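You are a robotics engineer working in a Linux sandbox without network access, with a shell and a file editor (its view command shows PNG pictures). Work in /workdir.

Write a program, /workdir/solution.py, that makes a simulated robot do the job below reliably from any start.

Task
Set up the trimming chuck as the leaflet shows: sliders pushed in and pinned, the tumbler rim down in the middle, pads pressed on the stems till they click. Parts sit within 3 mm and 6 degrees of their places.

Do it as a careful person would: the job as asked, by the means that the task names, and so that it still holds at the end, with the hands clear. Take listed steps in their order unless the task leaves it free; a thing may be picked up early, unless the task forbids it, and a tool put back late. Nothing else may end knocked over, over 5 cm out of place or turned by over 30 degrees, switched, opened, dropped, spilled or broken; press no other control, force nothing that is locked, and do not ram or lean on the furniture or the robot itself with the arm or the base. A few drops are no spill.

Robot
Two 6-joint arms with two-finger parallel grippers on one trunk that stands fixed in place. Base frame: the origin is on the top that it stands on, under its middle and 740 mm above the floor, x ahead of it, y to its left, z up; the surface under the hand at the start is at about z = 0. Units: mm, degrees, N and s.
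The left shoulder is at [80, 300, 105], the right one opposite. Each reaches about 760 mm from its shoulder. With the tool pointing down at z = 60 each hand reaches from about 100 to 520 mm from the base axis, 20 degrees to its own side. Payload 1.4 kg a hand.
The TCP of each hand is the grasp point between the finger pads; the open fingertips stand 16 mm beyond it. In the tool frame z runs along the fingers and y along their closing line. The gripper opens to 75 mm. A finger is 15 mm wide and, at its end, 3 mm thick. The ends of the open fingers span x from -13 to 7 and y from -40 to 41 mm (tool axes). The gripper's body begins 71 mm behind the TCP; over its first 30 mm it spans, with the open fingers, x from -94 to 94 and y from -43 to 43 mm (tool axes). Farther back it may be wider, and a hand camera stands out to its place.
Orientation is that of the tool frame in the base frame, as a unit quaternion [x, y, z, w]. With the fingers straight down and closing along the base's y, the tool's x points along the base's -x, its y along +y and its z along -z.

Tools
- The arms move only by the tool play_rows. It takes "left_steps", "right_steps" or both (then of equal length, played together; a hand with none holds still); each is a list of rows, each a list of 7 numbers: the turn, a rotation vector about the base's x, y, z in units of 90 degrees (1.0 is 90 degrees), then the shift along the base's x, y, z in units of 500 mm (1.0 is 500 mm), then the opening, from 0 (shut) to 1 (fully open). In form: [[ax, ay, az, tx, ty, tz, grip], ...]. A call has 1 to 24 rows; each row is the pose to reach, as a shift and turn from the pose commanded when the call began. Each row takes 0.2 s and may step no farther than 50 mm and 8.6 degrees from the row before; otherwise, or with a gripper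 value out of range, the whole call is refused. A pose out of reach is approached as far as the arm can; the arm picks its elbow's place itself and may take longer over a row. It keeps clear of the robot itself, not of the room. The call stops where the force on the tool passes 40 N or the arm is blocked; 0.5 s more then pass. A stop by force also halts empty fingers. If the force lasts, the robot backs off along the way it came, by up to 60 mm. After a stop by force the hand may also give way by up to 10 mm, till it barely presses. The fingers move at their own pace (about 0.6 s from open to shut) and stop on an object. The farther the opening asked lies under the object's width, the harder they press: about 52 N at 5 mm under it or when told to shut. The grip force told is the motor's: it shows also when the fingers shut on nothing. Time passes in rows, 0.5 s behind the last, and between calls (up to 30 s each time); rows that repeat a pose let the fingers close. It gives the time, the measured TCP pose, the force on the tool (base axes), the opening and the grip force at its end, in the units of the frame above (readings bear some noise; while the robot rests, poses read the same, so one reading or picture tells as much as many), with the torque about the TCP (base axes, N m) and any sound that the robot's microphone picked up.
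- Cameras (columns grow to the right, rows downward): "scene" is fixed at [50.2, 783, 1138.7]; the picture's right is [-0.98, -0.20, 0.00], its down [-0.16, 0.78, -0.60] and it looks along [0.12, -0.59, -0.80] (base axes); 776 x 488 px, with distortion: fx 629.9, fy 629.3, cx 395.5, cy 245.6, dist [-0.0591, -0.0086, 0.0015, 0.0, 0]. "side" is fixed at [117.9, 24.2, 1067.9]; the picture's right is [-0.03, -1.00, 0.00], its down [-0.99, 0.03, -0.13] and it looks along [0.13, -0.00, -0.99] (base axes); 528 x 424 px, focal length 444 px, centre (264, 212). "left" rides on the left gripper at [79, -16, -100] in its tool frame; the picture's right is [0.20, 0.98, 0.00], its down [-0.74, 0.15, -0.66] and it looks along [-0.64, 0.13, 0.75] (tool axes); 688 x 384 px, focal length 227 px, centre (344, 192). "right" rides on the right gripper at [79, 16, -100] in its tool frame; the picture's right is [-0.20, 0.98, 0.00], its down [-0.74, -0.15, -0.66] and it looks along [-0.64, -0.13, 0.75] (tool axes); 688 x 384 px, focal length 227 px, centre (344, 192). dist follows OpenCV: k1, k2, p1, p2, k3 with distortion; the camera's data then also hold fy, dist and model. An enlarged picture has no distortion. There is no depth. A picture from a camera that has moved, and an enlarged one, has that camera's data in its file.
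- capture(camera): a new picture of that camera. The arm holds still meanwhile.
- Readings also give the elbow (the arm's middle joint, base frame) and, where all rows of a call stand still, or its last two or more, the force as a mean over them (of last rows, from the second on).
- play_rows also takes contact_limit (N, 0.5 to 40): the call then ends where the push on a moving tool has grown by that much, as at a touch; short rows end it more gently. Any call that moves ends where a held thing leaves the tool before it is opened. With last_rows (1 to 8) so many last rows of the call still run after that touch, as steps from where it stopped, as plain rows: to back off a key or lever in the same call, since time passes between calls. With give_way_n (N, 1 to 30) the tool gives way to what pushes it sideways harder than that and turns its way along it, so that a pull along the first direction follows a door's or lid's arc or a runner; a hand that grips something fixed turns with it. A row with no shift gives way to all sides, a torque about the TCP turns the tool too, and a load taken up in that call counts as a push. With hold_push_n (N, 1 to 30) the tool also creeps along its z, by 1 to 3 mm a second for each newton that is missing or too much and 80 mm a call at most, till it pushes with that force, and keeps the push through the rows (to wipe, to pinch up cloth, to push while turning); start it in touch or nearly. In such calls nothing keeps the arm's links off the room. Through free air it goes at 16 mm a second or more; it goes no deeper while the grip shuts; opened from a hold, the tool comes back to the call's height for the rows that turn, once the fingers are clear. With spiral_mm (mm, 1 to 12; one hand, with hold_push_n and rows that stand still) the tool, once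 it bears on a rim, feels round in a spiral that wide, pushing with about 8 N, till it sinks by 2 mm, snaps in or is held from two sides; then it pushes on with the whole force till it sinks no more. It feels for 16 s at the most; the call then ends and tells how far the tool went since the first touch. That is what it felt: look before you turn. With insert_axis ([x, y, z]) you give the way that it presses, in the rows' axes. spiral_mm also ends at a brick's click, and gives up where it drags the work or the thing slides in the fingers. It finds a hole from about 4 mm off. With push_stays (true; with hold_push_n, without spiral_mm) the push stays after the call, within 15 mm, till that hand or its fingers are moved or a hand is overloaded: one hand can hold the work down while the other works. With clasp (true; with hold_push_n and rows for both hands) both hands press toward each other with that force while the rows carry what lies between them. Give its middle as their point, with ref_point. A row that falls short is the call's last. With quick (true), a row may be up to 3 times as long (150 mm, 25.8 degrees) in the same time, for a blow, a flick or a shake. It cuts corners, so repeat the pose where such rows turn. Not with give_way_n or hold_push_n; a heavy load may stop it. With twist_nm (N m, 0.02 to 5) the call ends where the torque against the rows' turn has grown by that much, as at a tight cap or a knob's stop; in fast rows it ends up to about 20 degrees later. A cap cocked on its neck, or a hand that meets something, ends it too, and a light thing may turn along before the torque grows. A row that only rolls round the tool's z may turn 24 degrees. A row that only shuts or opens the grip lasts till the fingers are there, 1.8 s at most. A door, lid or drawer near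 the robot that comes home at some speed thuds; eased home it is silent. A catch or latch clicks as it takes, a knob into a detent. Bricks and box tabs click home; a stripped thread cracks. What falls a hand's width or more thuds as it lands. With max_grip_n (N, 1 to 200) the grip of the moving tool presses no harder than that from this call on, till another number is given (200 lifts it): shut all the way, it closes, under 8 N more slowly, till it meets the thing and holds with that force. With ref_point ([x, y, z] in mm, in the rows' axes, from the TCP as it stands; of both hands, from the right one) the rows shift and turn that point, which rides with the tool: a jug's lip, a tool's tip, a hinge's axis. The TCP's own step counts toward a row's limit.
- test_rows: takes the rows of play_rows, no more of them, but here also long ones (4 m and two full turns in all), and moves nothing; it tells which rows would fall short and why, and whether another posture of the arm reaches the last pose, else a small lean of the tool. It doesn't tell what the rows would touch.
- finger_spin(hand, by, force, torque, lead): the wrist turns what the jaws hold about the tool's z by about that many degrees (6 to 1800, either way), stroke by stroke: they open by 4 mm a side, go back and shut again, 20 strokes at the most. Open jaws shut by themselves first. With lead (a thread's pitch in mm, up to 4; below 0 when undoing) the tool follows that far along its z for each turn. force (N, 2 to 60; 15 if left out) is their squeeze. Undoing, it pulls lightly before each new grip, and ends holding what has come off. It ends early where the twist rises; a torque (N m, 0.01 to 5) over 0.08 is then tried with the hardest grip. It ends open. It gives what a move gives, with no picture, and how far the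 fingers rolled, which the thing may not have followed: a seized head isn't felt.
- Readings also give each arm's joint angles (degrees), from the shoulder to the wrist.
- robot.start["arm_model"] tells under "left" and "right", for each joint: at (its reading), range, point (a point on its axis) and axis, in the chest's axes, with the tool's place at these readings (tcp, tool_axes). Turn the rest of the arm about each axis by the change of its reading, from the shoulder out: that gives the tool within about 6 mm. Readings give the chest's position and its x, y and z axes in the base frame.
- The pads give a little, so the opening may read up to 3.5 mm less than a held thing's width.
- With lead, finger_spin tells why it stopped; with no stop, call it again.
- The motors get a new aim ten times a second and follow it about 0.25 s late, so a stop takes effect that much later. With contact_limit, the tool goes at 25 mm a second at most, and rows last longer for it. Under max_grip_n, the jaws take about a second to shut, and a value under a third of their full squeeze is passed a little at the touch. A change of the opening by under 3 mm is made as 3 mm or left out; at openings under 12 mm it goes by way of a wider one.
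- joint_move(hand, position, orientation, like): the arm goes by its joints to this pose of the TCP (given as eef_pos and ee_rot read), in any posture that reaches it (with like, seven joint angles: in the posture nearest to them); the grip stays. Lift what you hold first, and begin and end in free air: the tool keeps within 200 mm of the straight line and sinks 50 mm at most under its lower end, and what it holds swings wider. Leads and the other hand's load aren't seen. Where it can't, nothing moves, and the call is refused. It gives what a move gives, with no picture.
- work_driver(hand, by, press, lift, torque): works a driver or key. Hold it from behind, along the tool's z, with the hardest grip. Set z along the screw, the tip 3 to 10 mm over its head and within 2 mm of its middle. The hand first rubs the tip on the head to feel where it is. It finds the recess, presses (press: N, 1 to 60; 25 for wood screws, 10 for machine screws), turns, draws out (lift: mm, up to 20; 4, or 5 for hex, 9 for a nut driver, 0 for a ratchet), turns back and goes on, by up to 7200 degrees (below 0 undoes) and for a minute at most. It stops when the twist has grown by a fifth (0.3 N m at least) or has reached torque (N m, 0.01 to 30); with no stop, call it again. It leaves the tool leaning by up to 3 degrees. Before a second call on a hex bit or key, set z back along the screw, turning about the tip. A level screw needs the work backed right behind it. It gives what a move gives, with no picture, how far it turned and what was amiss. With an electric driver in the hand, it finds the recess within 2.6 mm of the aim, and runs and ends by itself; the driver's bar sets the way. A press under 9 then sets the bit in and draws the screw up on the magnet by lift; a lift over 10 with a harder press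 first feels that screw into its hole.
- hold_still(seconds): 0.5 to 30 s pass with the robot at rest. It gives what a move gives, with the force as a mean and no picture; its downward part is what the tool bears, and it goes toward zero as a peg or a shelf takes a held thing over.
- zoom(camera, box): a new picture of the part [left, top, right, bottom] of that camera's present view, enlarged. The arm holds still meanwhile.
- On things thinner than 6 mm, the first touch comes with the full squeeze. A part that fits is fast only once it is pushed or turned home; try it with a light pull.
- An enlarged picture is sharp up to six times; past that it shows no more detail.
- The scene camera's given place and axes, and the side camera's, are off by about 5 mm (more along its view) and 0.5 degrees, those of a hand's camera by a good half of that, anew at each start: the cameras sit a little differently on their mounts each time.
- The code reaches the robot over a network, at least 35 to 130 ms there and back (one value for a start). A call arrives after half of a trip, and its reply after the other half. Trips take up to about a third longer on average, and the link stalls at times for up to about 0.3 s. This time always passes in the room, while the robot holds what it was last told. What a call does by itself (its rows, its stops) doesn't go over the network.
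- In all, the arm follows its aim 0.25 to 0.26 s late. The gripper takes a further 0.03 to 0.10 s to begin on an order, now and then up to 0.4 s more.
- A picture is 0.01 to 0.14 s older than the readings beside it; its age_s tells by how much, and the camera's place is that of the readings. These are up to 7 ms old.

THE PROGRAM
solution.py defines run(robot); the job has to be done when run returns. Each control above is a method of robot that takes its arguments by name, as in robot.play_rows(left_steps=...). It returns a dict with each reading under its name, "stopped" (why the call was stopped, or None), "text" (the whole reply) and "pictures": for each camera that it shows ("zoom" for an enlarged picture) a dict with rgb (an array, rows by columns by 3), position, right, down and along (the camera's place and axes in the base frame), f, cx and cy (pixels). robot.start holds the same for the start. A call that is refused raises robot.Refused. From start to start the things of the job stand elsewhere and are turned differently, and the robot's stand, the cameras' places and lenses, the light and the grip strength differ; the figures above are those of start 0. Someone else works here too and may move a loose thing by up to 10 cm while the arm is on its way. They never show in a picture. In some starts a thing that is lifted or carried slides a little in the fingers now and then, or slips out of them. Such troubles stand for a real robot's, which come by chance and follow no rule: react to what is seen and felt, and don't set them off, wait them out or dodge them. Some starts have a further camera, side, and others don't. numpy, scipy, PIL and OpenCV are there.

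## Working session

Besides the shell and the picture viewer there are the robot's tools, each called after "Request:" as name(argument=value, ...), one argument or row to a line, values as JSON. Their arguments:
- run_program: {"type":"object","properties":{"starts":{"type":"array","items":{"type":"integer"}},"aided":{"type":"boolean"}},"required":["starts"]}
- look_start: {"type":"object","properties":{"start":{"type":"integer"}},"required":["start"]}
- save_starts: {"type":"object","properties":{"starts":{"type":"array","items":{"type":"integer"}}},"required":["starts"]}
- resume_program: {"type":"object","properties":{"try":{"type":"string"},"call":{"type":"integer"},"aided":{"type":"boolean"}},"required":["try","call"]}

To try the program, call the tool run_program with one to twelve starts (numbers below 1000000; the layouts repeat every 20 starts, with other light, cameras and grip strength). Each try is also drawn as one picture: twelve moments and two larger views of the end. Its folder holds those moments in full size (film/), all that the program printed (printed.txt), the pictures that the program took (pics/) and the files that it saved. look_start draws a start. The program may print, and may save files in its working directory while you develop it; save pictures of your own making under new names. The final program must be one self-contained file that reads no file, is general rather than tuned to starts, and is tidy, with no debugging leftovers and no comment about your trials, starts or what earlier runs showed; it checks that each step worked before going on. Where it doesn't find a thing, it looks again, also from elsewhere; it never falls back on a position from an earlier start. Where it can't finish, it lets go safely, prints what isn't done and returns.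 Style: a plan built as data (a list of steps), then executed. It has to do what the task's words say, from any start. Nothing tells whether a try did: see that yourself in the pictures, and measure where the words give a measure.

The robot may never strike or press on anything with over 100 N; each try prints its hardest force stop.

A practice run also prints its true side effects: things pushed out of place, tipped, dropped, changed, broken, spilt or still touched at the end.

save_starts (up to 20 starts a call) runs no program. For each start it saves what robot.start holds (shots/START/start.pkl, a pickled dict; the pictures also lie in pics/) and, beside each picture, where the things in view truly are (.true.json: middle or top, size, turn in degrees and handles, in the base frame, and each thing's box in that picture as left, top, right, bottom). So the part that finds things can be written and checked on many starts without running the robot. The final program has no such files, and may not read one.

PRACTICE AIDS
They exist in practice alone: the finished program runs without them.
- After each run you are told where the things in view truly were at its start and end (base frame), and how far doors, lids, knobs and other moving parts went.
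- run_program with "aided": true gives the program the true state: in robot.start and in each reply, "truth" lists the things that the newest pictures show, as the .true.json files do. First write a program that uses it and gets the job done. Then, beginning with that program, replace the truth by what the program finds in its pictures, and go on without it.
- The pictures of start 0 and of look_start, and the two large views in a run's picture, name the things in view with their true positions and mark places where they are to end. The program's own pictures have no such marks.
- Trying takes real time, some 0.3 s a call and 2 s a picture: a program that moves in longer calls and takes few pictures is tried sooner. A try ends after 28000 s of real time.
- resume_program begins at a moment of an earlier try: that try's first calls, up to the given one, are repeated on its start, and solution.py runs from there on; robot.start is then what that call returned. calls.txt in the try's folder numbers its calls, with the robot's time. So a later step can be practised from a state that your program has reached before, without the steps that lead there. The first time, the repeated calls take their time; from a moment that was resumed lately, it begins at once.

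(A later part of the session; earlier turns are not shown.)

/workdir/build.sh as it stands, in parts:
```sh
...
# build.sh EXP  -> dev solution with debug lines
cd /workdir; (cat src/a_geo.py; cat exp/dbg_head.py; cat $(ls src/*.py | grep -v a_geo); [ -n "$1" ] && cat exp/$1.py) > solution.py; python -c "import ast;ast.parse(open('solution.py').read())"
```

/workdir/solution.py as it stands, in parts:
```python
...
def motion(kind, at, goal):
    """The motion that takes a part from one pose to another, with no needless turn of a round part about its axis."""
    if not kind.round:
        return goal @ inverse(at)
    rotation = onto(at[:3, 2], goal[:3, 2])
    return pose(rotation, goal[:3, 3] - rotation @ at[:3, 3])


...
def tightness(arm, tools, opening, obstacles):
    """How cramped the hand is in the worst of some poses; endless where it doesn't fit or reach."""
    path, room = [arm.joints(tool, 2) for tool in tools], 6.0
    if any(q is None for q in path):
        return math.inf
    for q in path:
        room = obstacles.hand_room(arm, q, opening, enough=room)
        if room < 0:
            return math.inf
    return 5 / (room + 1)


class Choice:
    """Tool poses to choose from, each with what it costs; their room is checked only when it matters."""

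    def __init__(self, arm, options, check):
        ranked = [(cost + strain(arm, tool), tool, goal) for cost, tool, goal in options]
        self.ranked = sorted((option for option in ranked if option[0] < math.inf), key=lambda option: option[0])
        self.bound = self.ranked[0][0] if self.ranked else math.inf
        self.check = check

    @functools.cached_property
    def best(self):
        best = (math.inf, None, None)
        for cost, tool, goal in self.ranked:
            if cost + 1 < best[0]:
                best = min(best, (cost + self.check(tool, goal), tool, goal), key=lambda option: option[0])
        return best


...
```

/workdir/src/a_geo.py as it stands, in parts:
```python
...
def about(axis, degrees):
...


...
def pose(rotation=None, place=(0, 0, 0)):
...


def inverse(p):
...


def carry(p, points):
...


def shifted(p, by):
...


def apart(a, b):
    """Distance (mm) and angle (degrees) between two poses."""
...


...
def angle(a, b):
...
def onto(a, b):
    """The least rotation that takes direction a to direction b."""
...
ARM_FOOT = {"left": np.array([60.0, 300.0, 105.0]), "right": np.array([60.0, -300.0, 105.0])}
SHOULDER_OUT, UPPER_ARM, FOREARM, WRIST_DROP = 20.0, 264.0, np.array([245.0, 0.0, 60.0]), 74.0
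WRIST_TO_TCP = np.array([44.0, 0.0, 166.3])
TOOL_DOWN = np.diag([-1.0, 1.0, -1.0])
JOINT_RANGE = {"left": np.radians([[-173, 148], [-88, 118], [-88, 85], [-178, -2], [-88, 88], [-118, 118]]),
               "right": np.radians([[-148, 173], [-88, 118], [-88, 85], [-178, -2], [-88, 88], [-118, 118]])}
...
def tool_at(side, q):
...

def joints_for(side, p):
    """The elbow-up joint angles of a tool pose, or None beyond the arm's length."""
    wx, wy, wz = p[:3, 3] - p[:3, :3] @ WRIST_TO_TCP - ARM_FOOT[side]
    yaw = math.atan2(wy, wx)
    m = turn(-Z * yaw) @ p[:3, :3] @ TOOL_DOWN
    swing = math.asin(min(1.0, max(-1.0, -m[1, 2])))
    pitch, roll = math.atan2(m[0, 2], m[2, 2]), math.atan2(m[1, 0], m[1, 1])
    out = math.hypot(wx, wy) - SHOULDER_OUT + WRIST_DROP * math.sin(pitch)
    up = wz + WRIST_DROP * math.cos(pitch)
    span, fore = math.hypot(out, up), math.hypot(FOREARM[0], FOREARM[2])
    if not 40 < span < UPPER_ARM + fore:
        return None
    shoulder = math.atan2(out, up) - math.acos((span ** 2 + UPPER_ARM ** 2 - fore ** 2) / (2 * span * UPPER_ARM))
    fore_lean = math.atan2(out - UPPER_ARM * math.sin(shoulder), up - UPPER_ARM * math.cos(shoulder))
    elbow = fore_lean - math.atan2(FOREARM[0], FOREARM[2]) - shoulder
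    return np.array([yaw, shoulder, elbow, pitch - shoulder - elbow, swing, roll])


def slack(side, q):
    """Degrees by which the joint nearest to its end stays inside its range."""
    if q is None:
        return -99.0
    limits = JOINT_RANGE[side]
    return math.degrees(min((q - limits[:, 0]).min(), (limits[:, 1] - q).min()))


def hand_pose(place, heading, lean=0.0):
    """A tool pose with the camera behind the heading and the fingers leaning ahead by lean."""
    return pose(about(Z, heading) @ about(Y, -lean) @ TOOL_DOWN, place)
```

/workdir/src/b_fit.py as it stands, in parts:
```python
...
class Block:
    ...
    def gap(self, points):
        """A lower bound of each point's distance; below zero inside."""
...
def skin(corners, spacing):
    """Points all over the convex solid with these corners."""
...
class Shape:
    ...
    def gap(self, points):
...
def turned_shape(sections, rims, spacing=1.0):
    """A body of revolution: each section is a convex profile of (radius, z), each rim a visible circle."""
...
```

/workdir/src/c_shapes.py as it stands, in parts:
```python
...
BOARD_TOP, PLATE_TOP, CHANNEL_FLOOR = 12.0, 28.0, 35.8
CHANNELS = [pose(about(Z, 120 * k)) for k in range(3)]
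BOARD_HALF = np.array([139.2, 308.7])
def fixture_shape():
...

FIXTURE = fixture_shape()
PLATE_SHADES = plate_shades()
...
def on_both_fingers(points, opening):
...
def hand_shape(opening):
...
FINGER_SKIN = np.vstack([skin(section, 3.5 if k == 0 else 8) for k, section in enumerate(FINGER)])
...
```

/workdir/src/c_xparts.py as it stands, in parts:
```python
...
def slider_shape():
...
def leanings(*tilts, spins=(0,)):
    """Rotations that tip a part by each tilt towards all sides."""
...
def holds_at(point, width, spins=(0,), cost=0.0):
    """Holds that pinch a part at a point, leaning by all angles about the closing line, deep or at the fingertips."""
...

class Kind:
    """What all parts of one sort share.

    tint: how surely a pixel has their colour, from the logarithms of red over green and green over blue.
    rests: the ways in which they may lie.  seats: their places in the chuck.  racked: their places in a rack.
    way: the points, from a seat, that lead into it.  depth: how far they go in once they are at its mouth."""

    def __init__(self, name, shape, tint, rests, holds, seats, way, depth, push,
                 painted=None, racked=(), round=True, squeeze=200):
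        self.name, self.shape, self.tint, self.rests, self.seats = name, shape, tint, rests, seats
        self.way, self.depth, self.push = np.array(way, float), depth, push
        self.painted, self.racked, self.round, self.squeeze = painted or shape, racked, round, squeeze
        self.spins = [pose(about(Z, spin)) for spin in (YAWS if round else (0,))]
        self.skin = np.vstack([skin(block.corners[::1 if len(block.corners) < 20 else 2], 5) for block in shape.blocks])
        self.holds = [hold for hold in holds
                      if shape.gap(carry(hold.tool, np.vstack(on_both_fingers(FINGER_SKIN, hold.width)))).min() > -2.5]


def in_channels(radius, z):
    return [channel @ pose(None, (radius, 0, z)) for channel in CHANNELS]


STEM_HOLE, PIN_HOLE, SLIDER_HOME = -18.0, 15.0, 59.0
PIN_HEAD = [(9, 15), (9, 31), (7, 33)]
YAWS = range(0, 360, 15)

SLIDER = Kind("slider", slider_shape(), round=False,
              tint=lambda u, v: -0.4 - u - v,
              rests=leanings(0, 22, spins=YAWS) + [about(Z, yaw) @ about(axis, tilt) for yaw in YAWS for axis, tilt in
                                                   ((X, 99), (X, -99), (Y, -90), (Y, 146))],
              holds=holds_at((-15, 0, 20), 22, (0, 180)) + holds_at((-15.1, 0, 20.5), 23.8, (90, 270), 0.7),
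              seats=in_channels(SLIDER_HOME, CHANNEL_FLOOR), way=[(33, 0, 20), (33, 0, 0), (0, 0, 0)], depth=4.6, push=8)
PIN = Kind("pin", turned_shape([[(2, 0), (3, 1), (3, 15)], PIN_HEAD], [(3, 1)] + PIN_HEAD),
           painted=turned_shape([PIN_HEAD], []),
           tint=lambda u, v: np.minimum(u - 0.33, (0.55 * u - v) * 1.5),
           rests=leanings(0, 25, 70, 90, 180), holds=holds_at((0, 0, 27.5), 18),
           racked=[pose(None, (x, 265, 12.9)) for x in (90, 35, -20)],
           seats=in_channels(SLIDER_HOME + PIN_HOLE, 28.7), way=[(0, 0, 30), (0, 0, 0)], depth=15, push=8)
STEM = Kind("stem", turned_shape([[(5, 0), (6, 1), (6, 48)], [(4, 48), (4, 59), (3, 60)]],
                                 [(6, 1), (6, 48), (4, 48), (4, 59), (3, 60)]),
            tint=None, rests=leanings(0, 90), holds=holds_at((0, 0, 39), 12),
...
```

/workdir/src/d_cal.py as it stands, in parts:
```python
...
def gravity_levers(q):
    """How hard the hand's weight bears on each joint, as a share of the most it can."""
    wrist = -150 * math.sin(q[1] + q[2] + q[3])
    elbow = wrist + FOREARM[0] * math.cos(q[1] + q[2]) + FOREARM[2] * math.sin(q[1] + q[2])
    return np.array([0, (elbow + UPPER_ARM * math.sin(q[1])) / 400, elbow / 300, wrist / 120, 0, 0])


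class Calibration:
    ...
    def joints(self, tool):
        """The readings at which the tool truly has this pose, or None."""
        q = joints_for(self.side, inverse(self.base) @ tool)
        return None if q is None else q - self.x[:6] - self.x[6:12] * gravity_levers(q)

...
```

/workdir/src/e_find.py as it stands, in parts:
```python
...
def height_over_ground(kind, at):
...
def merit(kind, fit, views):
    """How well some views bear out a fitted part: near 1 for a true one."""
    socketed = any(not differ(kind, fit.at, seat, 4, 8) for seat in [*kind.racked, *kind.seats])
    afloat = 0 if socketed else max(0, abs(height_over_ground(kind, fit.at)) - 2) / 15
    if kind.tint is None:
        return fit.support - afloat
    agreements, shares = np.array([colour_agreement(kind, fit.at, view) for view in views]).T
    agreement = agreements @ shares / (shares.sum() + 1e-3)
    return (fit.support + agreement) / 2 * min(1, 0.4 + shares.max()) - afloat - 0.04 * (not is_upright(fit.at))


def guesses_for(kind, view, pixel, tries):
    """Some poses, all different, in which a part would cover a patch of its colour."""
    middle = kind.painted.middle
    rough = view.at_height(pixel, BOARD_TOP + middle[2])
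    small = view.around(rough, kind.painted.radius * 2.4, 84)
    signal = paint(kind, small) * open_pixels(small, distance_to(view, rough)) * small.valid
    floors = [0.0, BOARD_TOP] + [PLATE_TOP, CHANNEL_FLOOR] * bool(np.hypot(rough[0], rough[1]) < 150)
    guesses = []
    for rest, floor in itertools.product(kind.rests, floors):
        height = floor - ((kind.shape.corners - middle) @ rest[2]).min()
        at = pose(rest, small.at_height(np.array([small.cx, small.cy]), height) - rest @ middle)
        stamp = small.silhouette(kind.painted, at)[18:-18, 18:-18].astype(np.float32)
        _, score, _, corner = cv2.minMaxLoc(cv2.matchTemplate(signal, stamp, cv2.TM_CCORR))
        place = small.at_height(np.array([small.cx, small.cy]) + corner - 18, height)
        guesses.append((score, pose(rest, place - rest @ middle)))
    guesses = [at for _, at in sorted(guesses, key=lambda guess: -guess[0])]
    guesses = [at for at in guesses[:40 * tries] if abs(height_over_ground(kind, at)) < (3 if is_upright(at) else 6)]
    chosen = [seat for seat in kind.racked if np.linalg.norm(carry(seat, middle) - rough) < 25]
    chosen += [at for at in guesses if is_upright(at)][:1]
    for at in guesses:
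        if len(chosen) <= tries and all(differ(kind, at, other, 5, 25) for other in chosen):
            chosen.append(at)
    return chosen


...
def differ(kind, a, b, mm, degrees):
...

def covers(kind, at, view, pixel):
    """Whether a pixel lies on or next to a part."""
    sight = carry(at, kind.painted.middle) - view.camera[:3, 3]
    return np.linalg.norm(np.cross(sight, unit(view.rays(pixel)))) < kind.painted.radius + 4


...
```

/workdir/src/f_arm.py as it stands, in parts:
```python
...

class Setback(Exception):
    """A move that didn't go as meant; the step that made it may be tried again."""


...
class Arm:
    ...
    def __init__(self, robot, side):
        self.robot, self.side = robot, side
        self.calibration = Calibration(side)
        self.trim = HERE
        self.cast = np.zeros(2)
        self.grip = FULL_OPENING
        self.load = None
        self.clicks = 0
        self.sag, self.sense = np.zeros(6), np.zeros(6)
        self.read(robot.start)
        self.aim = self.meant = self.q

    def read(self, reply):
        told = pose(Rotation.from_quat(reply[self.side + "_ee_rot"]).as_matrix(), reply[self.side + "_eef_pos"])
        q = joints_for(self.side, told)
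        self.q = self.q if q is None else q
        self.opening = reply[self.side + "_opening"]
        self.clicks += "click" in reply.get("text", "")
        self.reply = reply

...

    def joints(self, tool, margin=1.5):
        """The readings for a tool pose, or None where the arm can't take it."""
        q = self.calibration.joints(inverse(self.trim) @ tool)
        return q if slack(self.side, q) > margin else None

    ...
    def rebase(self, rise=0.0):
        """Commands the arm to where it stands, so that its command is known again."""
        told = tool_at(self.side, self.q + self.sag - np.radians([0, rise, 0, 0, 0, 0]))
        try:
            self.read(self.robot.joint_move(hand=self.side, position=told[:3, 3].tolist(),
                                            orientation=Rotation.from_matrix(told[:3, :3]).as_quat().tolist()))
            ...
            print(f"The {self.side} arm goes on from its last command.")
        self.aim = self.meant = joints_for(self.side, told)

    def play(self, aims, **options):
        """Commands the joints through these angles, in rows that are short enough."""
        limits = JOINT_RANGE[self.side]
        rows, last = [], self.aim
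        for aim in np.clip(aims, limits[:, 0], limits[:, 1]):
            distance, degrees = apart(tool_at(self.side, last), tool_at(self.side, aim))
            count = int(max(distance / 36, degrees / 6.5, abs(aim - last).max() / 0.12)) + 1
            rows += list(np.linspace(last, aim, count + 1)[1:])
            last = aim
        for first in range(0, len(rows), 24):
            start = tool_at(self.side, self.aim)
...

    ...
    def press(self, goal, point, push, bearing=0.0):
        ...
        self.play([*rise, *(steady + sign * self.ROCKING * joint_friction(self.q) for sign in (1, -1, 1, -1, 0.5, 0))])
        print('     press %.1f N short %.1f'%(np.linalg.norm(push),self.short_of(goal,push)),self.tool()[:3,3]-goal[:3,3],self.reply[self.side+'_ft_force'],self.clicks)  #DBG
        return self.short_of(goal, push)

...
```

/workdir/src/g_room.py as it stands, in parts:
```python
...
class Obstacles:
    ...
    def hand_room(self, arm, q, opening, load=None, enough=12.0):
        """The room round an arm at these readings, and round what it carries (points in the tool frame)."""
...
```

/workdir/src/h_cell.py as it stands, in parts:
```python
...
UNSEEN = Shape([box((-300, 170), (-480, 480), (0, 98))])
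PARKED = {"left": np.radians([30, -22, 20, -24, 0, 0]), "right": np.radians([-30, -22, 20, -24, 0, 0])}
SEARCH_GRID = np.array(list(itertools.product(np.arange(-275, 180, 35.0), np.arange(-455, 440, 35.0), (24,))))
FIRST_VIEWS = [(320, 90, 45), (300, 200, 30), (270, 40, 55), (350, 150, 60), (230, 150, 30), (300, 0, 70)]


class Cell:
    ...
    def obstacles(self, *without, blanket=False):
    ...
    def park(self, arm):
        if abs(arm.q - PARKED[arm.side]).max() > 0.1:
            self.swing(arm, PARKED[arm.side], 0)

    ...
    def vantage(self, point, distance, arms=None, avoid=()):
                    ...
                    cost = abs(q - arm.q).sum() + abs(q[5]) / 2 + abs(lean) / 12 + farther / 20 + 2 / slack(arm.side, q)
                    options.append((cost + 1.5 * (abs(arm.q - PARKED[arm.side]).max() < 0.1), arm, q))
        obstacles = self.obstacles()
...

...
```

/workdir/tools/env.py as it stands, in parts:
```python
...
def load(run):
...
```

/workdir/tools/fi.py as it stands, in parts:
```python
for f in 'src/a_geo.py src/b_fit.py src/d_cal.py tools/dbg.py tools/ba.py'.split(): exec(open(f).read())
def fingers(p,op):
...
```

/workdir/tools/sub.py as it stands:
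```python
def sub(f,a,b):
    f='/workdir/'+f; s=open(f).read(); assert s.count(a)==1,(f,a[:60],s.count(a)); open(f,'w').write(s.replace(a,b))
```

```bash
cd /workdir; cp -r src /tmp/src_ctx3; python - <<'E'
exec(open('tools/sub.py').read())
s=open('src/a_geo.py').read()
a=s.index('def joints_for'); b=s.index('def hand_pose')
s=s[:a]+'''def joints_for(side, p):
    """The elbow-up joint angles of a tool pose, or of each in a list; not a number beyond the arm's length."""
    wx, wy, wz = (p[..., :3, 3] - p[..., :3, :3] @ WRIST_TO_TCP - ARM_FOOT[side]).T
    yaw = np.arctan2(wy, wx)
    x, y, z = (p[..., :3, :3] @ TOOL_DOWN).T.swapaxes(0, 1)
    ahead, across = x * np.cos(yaw) + y * np.sin(yaw), y * np.cos(yaw) - x * np.sin(yaw)
    swing = np.arcsin(np.clip(-across[2], -1, 1))
    pitch, roll = np.arctan2(ahead[2], z[2]), np.arctan2(across[0], across[1])
    out = np.hypot(wx, wy) - SHOULDER_OUT + WRIST_DROP * np.sin(pitch)
    up = wz + WRIST_DROP * np.cos(pitch)
    span, fore = np.hypot(out, up), math.hypot(FOREARM[0], FOREARM[2])
    span = np.where((span > 40) & (span < UPPER_ARM + fore), span, np.nan)
    shoulder = np.arctan2(out, up) - np.arccos((span ** 2 + UPPER_ARM ** 2 - fore ** 2) / (2 * span * UPPER_ARM))
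    fore_lean = np.arctan2(out - UPPER_ARM * np.sin(shoulder), up - UPPER_ARM * np.cos(shoulder))
    elbow = fore_lean - math.atan2(FOREARM[0], FOREARM[2]) - shoulder
    return np.array([yaw, shoulder, elbow, pitch - shoulder - elbow, swing, roll]).T


def slack(side, q):
    """Degrees by which the joint nearest to its end stays inside its range."""
    low, high = JOINT_RANGE[side].T
    return np.fmax(np.degrees(np.minimum(q - low, high - q).min(-1)), -99)


'''+s[b:]
open('src/a_geo.py','w').write(s)

sub('src/d_cal.py','''    wrist = -150 * math.sin(q[1] + q[2] + q[3])
    elbow = wrist + FOREARM[0] * math.cos(q[1] + q[2]) + FOREARM[2] * math.sin(q[1] + q[2])
    return np.array([0, (elbow + UPPER_ARM * math.sin(q[1])) / 400, elbow / 300, wrist / 120, 0, 0])
''','''    upper, fore, hand = np.cumsum(q[..., 1:4], -1).T
    wrist = -150 * np.sin(hand)
    elbow = wrist + FOREARM[0] * np.cos(fore) + FOREARM[2] * np.sin(fore)
    levers = np.zeros_like(q)
    levers[..., 1:4] = np.array([(elbow + UPPER_ARM * np.sin(upper)) / 400, elbow / 300, wrist / 120]).T
    return levers
''')
sub('src/d_cal.py','''        """The readings at which the tool truly has this pose, or None."""
        q = joints_for(self.side, inverse(self.base) @ tool)
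        return None if q is None else q - self.x[:6] - self.x[6:12] * gravity_levers(q)''','''        """The readings at which the tool truly has this pose."""
        q = joints_for(self.side, inverse(self.base) @ tool)
        return q - self.x[:6] - self.x[6:12] * gravity_levers(q)''')

sub('src/c_shapes.py','''FIXTURE = fixture_shape()''','''def ground_under(points):
    """The height of the table, the board or the plate."""
    on_board = (abs(points[..., :2]) < BOARD_HALF).all(-1)
    return np.where(np.hypot(points[..., 0], points[..., 1]) < 120, PLATE_TOP, BOARD_TOP * on_board)


FIXTURE = fixture_shape()''')

s=open('src/c_xparts.py').read()
a=s.index('class Kind:')
s=s[:a]+'''class Kind:
    """What all parts of one sort share.

    tint: how surely a pixel has their colour, from the logarithms of red over green and green over blue.
    rests: the ways in which they may lie.  seats: their places in the chuck.  racked: their places in a rack.
    On the way to a seat they come down from rise, are guided over the last depth, and then slide inward.
    pushes: the forces to try till they are home."""

    def __init__(self, name, shape, tint, rests, holds, seats, rise, depth, pushes,
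                 slide=0.0, clicks=False, painted=None, racked=(), round=True, squeeze=200):
        self.name, self.shape, self.tint, self.rests, self.seats = name, shape, tint, rests, seats
        self.rise, self.depth, self.slide, self.pushes, self.clicks = rise, depth, slide, pushes, clicks
        self.painted, self.racked, self.round, self.squeeze = painted or shape, racked, round, squeeze
        self.spins = np.array([pose(about(Z, spin)) for spin in (YAWS if round else (0,))])
        self.skin = np.vstack([skin(block.corners[::1 if len(block.corners) < 20 else 2], 5) for block in shape.blocks])
        self.holds = [hold for hold in holds
                      if shape.gap(carry(hold.tool, np.vstack(on_both_fingers(FINGER_SKIN, hold.width)))).min() > -2.5]

    def way_out(self, seat):
        """The shift that frees a part from a seat."""
        return self.slide * self.seats[seat][:3, 0] if self.slide else self.depth * Z


def in_channels(radius, z):
    return [channel @ pose(None, (radius, 0, z)) for channel in CHANNELS]


STEM_HOLE, PIN_HOLE, SLIDER_HOME = -18.0, 15.0, 59.0
PIN_HEAD = [(9, 15), (9, 31), (7, 33)]
PAD_PROFILE = [(14.85, 0), (16.85, 2), (16.85, 18), (14.85, 20)]
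YAWS = range(0, 360, 15)

SLIDER = Kind("slider", slider_shape(), round=False,
              tint=lambda u, v: -0.4 - u - v,
              rests=leanings(0, 22, spins=YAWS) + [about(Z, yaw) @ about(axis, tilt) for yaw in YAWS for axis, tilt in
                                                   ((X, 99), (X, -99), (Y, -90), (Y, 146))],
              holds=holds_at((-15, 0, 20), 22, (0, 180)) + holds_at((-15.1, 0, 20.5), 23.8, (90, 270), 0.7),
              seats=in_channels(SLIDER_HOME, CHANNEL_FLOOR), rise=20, depth=4.6, slide=33, pushes=(8, 13, 18))
PIN = Kind("pin", turned_shape([[(2, 0), (3, 1), (3, 15)], PIN_HEAD], [(3, 1)] + PIN_HEAD),
           painted=turned_shape([PIN_HEAD], []),
           tint=lambda u, v: np.minimum(u - 0.33, (0.55 * u - v) * 1.5),
           rests=leanings(0, 25, 70, 90, 180), holds=holds_at((0, 0, 27.5), 18),
           racked=[pose(None, (x, 265, 12.8)) for x in (90, 35, -20)],
           seats=in_channels(SLIDER_HOME + PIN_HOLE, 28.8), rise=30, depth=15, pushes=(8, 13, 18))
STEM = Kind("stem", turned_shape([[(5, 0), (6, 1), (6, 48)], [(4, 48), (4, 59), (3, 60)]],
                                 [(6, 1), (6, 48), (4, 48), (4, 59), (3, 60)]),
            tint=None, rests=leanings(0, 90), holds=holds_at((0, 0, 39), 12),
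            racked=[pose(None, (x, -175, 11.9)) for x in (90, 40, -10)],
            seats=in_channels(SLIDER_HOME + STEM_HOLE, 43.7), rise=36, depth=20, pushes=(8, 13, 18))
TUMBLER = Kind("tumbler", turned_shape([[(28, 0), (21.2, 83), (19.3, 85)]], [(28, 0), (21.2, 83), (19.3, 85)], 1.5),
               tint=lambda u, v: np.minimum(np.minimum(u - 0.34, v - 0.6 * u), 0.8 - v),
               rests=leanings(0, 16, 95, 180), squeeze=18,
               holds=holds_at((0, 0, 68), 45.5) + holds_at((0, 0, 54), 47.5, cost=0.5),
               seats=[pose(None, (0, 0, PLATE_TOP))], rise=86, depth=36, pushes=(3, 5))
PAD = Kind("pad", turned_shape([PAD_PROFILE], [(4.5, 0)] + PAD_PROFILE),
           tint=lambda u, v: (v - 1.2 * u - 0.45) / 2,
           rests=leanings(0, 20, 40, 90, 140, 180), holds=holds_at((0, 0, 12.5), 33),
           seats=in_channels(SLIDER_HOME + STEM_HOLE, 91.7), rise=30, depth=12, pushes=(14, 20, 26, 32), clicks=True)
KINDS = [SLIDER, PIN, STEM, TUMBLER, PAD]


class Part:
    """One part: where it lies and the views that tell so, or which arm holds it and how."""

    def __init__(self, kind, at, merit, views):
        self.kind, self.at, self.merit, self.views = kind, at, merit, views
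        self.holder, self.in_hand, self.width = None, None, None
        self.seat, self.clicked = None, False

    def place(self):
        return self.holder.tool() @ self.in_hand if self.holder else self.at

    def middle(self):
        return carry(self.place(), self.kind.shape.middle)

    def corners(self):
        return carry(self.place(), self.kind.shape.corners)

    def doubt(self):
        return 0.0 if self.seat is not None else 1.5 if self.merit > 0.72 else 5.0

    def skin_in_hand(self):
        return carry(self.in_hand, self.kind.skin)
'''
open('src/c_xparts.py','w').write(s)

sub('src/e_find.py','''    socketed = any(not differ(kind, fit.at, seat, 4, 8) for seat in [*kind.racked, *kind.seats])
    afloat = 0 if socketed else max(0, abs(height_over_ground(kind, fit.at)) - 2) / 15
''','''    socketed = seat_entered(kind, fit.at) is not None or any(not differ(kind, fit.at, hole, 4, 8) for hole in kind.racked)
    afloat = 0 if socketed else max(0, abs(height_over_ground(kind, fit.at)) - 2) / 15
''')
sub('src/e_find.py','''def covers(kind''','''def seat_entered(kind, at):
    """The seat that a part is in, wholly or in part, or None."""
    for seat, home in enumerate(kind.seats):
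        way = kind.way_out(seat)
        share = np.clip((at - home)[:3, 3] @ way / (way @ way), 0, 0.8)
        if not differ(kind, at, shifted(home, share * way), 3, 8):
            return seat
    return None


def covers(kind''')
sub('src/e_find.py','''    chosen = [seat for seat in kind.racked if np.linalg.norm(carry(seat, middle) - rough) < 25]
''','''    chosen = [at for at in (*kind.racked, *kind.seats) if covers(kind, at, view, pixel)]
''')

sub('src/f_arm.py','''        self.clicks = 0
''','''        self.mishaps = []
''')
sub('src/f_arm.py','''        self.q = self.q if q is None else q
        self.opening = reply[self.side + "_opening"]
        self.clicks += "click" in reply.get("text", "")
''','''        self.q = q if np.isfinite(q).all() else self.q
        self.opening = reply[self.side + "_opening"]
        if self.load and any(sound in str(reply.get("heard")) for sound in ("click", "snap")):
            self.load.clicked = True
''')
sub('src/f_arm.py','''        self.aim = self.meant = joints_for(self.side, told)
''','''        self.aim = self.meant = aim
''')
sub('src/f_arm.py','''        told = tool_at(self.side, self.q + self.sag - np.radians([0, rise, 0, 0, 0, 0]))
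''','''        aim = self.q - np.radians([0, rise, 0, 0, 0, 0])
        told = tool_at(self.side, aim)
''')
sub('src/f_arm.py','''        limits = JOINT_RANGE[self.side]
        rows, last = [], self.aim
        for aim in np.clip(aims, limits[:, 0], limits[:, 1]):
            distance, degrees = apart(tool_at(self.side, last), tool_at(self.side, aim))
            count = int(max(distance / 36, degrees / 6.5, abs(aim - last).max() / 0.12)) + 1
            rows += list(np.linspace(last, aim, count + 1)[1:])
            last = aim
''','''        rows, last = [], self.aim
        for aim in np.clip(aims, *JOINT_RANGE[self.side].T):
            rows += self.rows_between(last, aim)
            last = aim
''')
sub('src/f_arm.py','''    def play(self''','''    def rows_between(self, start, end):
        for count in itertools.count(int(abs(end - start).max() / 0.12) + 1):
            rows = np.linspace(start, end, count + 1)
            tools = [tool_at(self.side, row) for row in rows]
            if (np.array([apart(a, b) for a, b in zip(tools, tools[1:])]) < (40, 7)).all():
                return list(rows[1:])

    def play(self''')
sub('src/f_arm.py',''',self.reply[self.side+'_ft_force'],self.clicks)''',''',self.reply[self.side+'_ft_force'],self.reply.get('heard'))''')
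sub('src/f_arm.py','''    def joints(self, tool''','''    def still_holds(self):
        return self.opening > 0.55 * self.load.width

    def is_parked(self):
        return abs(self.q - PARKED[self.side]).max() < 0.1

    def joints(self, tool''')
sub('src/f_arm.py','''class Setback(Exception):''','''PARKED = {"left": np.radians([30, -22, 20, -24, 0, 0]), "right": np.radians([-30, -22, 20, -24, 0, 0])}


class Setback(Exception):''')
sub('src/h_cell.py','''PARKED = {"left": np.radians([30, -22, 20, -24, 0, 0]), "right": np.radians([-30, -22, 20, -24, 0, 0])}
''','')
sub('src/h_cell.py','''        if abs(arm.q - PARKED[arm.side]).max() > 0.1:''','''        if not arm.is_parked():''')
sub('src/h_cell.py','''1.5 * (abs(arm.q - PARKED[arm.side]).max() < 0.1), arm, q))''','''1.5 * arm.is_parked(), arm, q))''')
E
cat > src/i_plan.py <<'E'


# ---------------------------------------------------------------- choosing a grasp

STANDOFF, LIFT, APPROACH_GAP, RELEASE_GAP = 48.0, 30.0, 15.0, 9.0
PLATE_SPOTS = [[(-76, 0)]]
BOARD_SPOTS = [[(-95, 150), (-95, 215), (-25, 185), (45, 185), (-95, 275)],
               [(-95, -150), (-95, -215), (-25, -250), (45, -250), (-95, -275)]]


def drawn_back(tool, mm):
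    return shifted(tool, -mm * tool[:3, 2])


def motion(kind, at, goal):
    """The motion that takes a part from one pose to another, with no needless turn of a round part about its axis."""
    if not kind.round:
        return goal @ inverse(at)
    rotation = onto(at[:3, 2], goal[:3, 2])
    return pose(rotation, goal[:3, 3] - rotation @ at[:3, 3])


def strain(arm, tools, opening):
    """How awkward each of these poses is for an arm; endless where it can't take it or the hand would meet the ground."""
    q = arm.calibration.joints(tools)
    spare = slack(arm.side, q)
    able = (spare > 3) & (tools[:, 2, 2] < -0.3)
    corners = hand_shape(round(opening)).corners @ tools[able, :3, :3].transpose(0, 2, 1) + tools[able, None, :3, 3]
    able[able] = (corners[..., 2] > ground_under(corners) + 1).all(1)
    cost = 5 / np.maximum(spare, 1) + 3 * (1 + tools[:, 2, 2]) + abs(q[:, 4:]) @ (1 / 2, 1 / 3) + 4 * np.maximum(0, -q[:, 2] - 0.6)
    for mishap in arm.mishaps:
        alike = (tools[:, :3, :3] * mishap[:3, :3]).sum((1, 2)) > 2.8
        cost += np.exp(-np.linalg.norm(tools[:, :3, 3] - mishap[:3, 3], axis=1) / 40) * (1.5 + 2.5 * alike)
    return np.where(able, cost, math.inf)


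def tightness(arm, tools, opening, obstacles, room=6.0):
    """How cramped the hand is in the worst of some poses; endless where it doesn't fit or reach."""
    for tool in tools:
        q = arm.joints(tool, 2)
        room = -1 if q is None else obstacles.hand_room(arm, q, opening, enough=room)
        if room < 0:
            return math.inf
    return 5 / (room + 1)


class Choice:
    """Tool poses to choose from, each with what it costs; their room is checked only when it matters."""

    def __init__(self, costs, check):
        self.costs, self.check = costs, check
        self.bound = costs.min(initial=math.inf)

    @functools.cached_property
    def best(self):
        """The least cost, and the number of the pose that has it."""
        best = (math.inf, -1)
        for k in np.argsort(self.costs)[:60]:
            if self.costs[k] + 1 < best[0]:
                best = min(best, (self.costs[k] + self.check(k), k))
        return best


class Goal:
    """Where a part is to be put: it comes down on the landing, is then moved to at, and rests as settled once let go."""

    def __init__(self, at, rise, depth=0.0, seat=None, landing=None, settled=None, cost=0.0):
        self.at, self.rise, self.depth, self.seat, self.cost = at, rise, depth, seat, cost
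        self.landing = at if landing is None else landing
        self.settled = at if settled is None else settled

    def way(self):
        """Some shifts from the goal that lie on the way to it."""
        slide = (self.landing - self.at)[:3, 3]
        return [0 * Z, slide + self.rise * Z, slide + self.rise / 2 * Z] + [slide, slide / 2] * bool(slide.any())


def seat_goal(kind, seat):
    at = kind.seats[seat]
    return Goal(at, kind.rise, kind.depth, seat, shifted(at, kind.slide * at[:3, 0]))


def resting(kind, rotation, spot):
    """The pose in which a part, turned so, touches the ground with its middle over a spot."""
    place = np.r_[spot, 0] - rotation @ kind.shape.middle
    place[2] = ground_under(np.array(spot)) - (kind.shape.corners @ rotation[2]).min()
    return pose(rotation, place)


class Grasp:
    def __init__(self, cost, arm, part, hold, tool, goal):
        self.cost, self.arm, self.part, self.hold, self.tool, self.goal = cost, arm, part, hold, tool, goal


class Planner:
    """Finds ways to move one part among the others."""

    def __init__(self, cell, part):
        self.arms, self.part, self.kind = cell.arms, part, part.kind
        self.obstacles = cell.obstacles(part)
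        self.others = [other for other in cell.parts if other is not part]

    def is_free(self, goal):
        """Whether no loose part lies in the way to a goal."""
        points = np.vstack([carry(goal.at, self.kind.skin) + shift for shift in goal.way()])
        return all(other.kind.shape.gap(carry(inverse(other.at), points)).min() > 1.5 for other in self.others
                   if other.seat is None and np.linalg.norm(other.middle() - goal.at[:3, 3]) < 160)

    def ways_to_take(self, arm, hold, at):
        tools = at @ self.kind.spins @ hold.tool

        def check(k):
            way = [drawn_back(tools[k], mm) for mm in (0, 12, 28, STANDOFF)] + [shifted(tools[k], LIFT * Z)]
            cost = tightness(arm, way, hold.width + APPROACH_GAP, self.obstacles)
            return max(cost, tightness(arm, way[:cost < math.inf], hold.width, self.obstacles))

        return tools, Choice(strain(arm, tools, hold.width + APPROACH_GAP), check)

    def ways_to_put(self, arm, hold, goals):
        spins = self.kind.spins
        tools = (np.reshape([goal.at for goal in goals], (-1, 1, 4, 4)) @ (spins @ hold.tool)).reshape(-1, 4, 4)
        goals = np.repeat(goals, len(spins))

        def check(k):
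            way = [shifted(tools[k], shift) for shift in goals[k].way()] + [drawn_back(tools[k], mm) for mm in (15, 35)]
            cost = tightness(arm, way, hold.width + RELEASE_GAP, self.obstacles)
            return max(cost, tightness(arm, way[:cost < math.inf], hold.width, self.obstacles))

        costs = strain(arm, tools, hold.width + RELEASE_GAP) + np.repeat([goal.cost for goal in goals[::len(spins)]], len(spins))
        return tools, goals, Choice(costs, check)

    def puts(self, goals):
        """For each arm and hold that may serve, the ways to put the part at one of these goals."""
        goals = [goal for goal in goals if self.is_free(goal)]
        puts = [(arm, hold, *self.ways_to_put(arm, hold, goals)[1:]) for arm in self.arms for hold in self.kind.holds]
        return [put for put in puts if put[-1].bound < math.inf]

    def grasp(self, at, puts):
        """The handiest way to take the part from a pose so that the same hold serves to put it down, or None."""
        options = [(arm, hold, goals, put, *self.ways_to_take(arm, hold, at)) for arm, hold, goals, put in puts]
        bounds = [hold.cost + put.bound + take.bound for _, hold, _, put, _, take in options]
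        least, best = math.inf, None
        for k in np.argsort(bounds):
            arm, hold, goals, put, tools, take = options[k]
            if bounds[k] + 2 < least and take.best[0] < math.inf and hold.cost + take.best[0] + put.best[0] < least:
                least = hold.cost + take.best[0] + put.best[0]
                best = Grasp(least, arm, self.part, hold, tools[take.best[1]], goals[put.best[1]])
        return best

    def straight_to(self, goals):
        return self.grasp(self.part.at, self.puts(goals))

    def by_stopovers(self, goals):
        """A grasp that takes the part to a place from which it gets to one of the goals in one move, or in two; or None."""
        puts = self.puts(goals)
        for _ in range(2):
            stopovers, onward = self.stopovers(PLATE_SPOTS + BOARD_SPOTS), {}
            for goal in stopovers:
                key = (goal.settled[:3, 2 * self.kind.round:].round(2) + 0).tobytes()
                if key not in onward:
                    onward[key] = self.grasp(goal.settled, puts)
                goal.cost += onward[key].cost / 2 if onward[key] else math.inf
            puts = self.puts([goal for goal in stopovers if goal.cost < math.inf])
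            grasp = self.grasp(self.part.at, puts)
            if grasp:
                return grasp
        return None

    def stopovers(self, areas, rests=None):
        """Places to put the part for a while: its rack, and the freest spot of each area, the nearer to upright the better."""
        kind = self.kind
        middles = np.array([other.middle()[:2] for other in self.others] + [(1000, 0)])
        goals = [Goal(at, LIFT, 14.0) for at in kind.racked]
        for spots in areas:
            spot = max(spots, key=lambda spot: min(np.linalg.norm(middles - spot, axis=1).min(), 110))
            for rest in rests or [rest for rest in kind.rests[::1 if kind.round else 2] if rest[2, 2] > -0.3]:
                rights_itself = rest[2, 2] > 0.7 and not kind.racked
                settled = resting(kind, onto(rest[:, 2], Z) @ rest if rights_itself else rest, spot)
                if rests or rights_itself or abs(rest[2, 2]) < 0.4:
                    goals.append(Goal(resting(kind, rest, spot), LIFT, settled=settled, cost=angle(rest[:, 2], Z) / 20))
        return goals


def assign(planners, goals):
    """The handiest grasp out of the best way to share some parts out among these goals, or None."""
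    grasps = {(planner, goal): planner.straight_to([goal]) for planner in planners for goal in goals}
    count = min(len(planners), len(goals))
    sharings = [[grasps[pair] for pair in zip(some, order)] for some in itertools.combinations(planners, count)
                for order in itertools.permutations(goals, count)]
    best = min(sharings, key=lambda sharing: sum(grasp.cost if grasp else 25 for grasp in sharing))
    return min(filter(None, best), key=lambda grasp: grasp.cost, default=None)
E
cat tools/pl.py tools/col.py | head -60
```

```text
exec(open('tools/col.py').read().split("if __name__")[0])
class FakeRobot: n=0
def part_pose(kind,c,t,lean_dir=None):
    R=about(Z,t["yaw"])
    if t['tilt']:
        if abs(t['tilt'])>60: R=about(Z,t['yaw'])@about(Y,t['tilt'])
        else:
            d=unit([c[0]*(abs(c[0])>125),c[1]*(abs(c[1])>290),0]) if abs(c[0])>125 or abs(c[1])>290 else X
            R=about(np.cross(Z,d),t['tilt'])@R
    return pose(R,c-R@kind.shape.middle)
def mkcell(s):
    r=FakeRobot(); r.start=pickle.load(open(f'shots/{s}/start.pkl','rb')); cell=Cell(r); cell.wary=False
    T=truth(s); pc=np.array([t for n,c,t in T if n=='plate'][0]['centre'])*[1,1,0]
    for a in cell.arms: a.calibration.restart(pose(None,-pc)); a.calibration.sightings=[1]; a.q=PARKED[a.side]
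    n,c,t=[x for x in T if x[0]=='leaflet'][0]; R=about(Z,t['yaw']+90); cell.leaflet=pose(R,c*[1,1,0]-R@[96,0,0])
    cell.parts=[Part(k,part_pose(k,c,t),.9,[]) for k in KINDS for n,c,t in T if n==k.name]
    return cell
if __name__=='__main__':
  print([(k.name,len(k.holds)) for k in KINDS])
  for s in [int(a) for a in sys.argv[1:]]:
    cell=mkcell(s); out=[]; t0=time.time()
    for k in KINDS:
        for i in range(len(k.seats)):
            goals=[seat_goal(k,j) for j in range(len(k.seats)) if not cell.seated(k,j)]
            if not cell.loose(k): out.append('MISSING'); continue
            g=choose_grasp(cell,cell.loose(k),goals,lambda *a:0)
            if g is None: p=cell.loose(k)[0]; out.append('NONE %s %s T%.0f'%(k.name,p.middle().round(),angle(p.at[:3,2],Z))); j=goals[0].seat
            else: p=g.part; j=g.goal.seat; out.append('%s%d%s:%.0f/%.0f'%(k.name[:2],j,g.arm.side[0].upper(),g.cost,angle(g.hold.tool[:3,2],-Z)*np.sign(g.hold.tool[2,0])*-1))
            p.at=k.seats[j]; p.seat=j
    print(s,'%.0fs'%(time.time()-t0),' '.join(out))
exec(open('tools/env.py').read())
def truth(s):
    T={}
    for f in glob.glob(f'shots/{s%20}/pics/*.true.json'):
        for t in json.load(open(f))['things']: T[(t['name'],tuple(t['centre']))]=t
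    pc=np.array([t for t in T.values() if t['name']=='chuck plate'][0]['centre'])*[1,1,0]
    return [(t['name'].split()[-1],np.array(t['centre'])-pc,t) for t in T.values()]
if __name__=='__main__':
  V=[]
  for s in range(20):
    st=pickle.load(open(f'shots/{s}/start.pkl','rb'))
    for side in('left','right'):
        v=View(st['pictures'][side]); v.screens=[(hand_shape(75),rd(st,side),3)]; F=find_fixture(v)
        if F.support>.62 and F.count>300 and abs(F.at[0,0]-1)<.1:
            v.camera=inverse(F.at)@v.camera; v.screens=[(hand_shape(75),inverse(F.at)@rd(st,side),5)]; v.layers={}; V.append((s,v))
  for s in (20,23): V+=[(s,l['views'][0]) for l in load(f'009_start{s}') if l['views'][0].fixed]
  print([s for s,v in V])
  pickle.dump([(s,vars(v)|dict(screens=[(75,v.screens[0][1])])) for s,v in V],open('v/views0.pkl','wb'))
```

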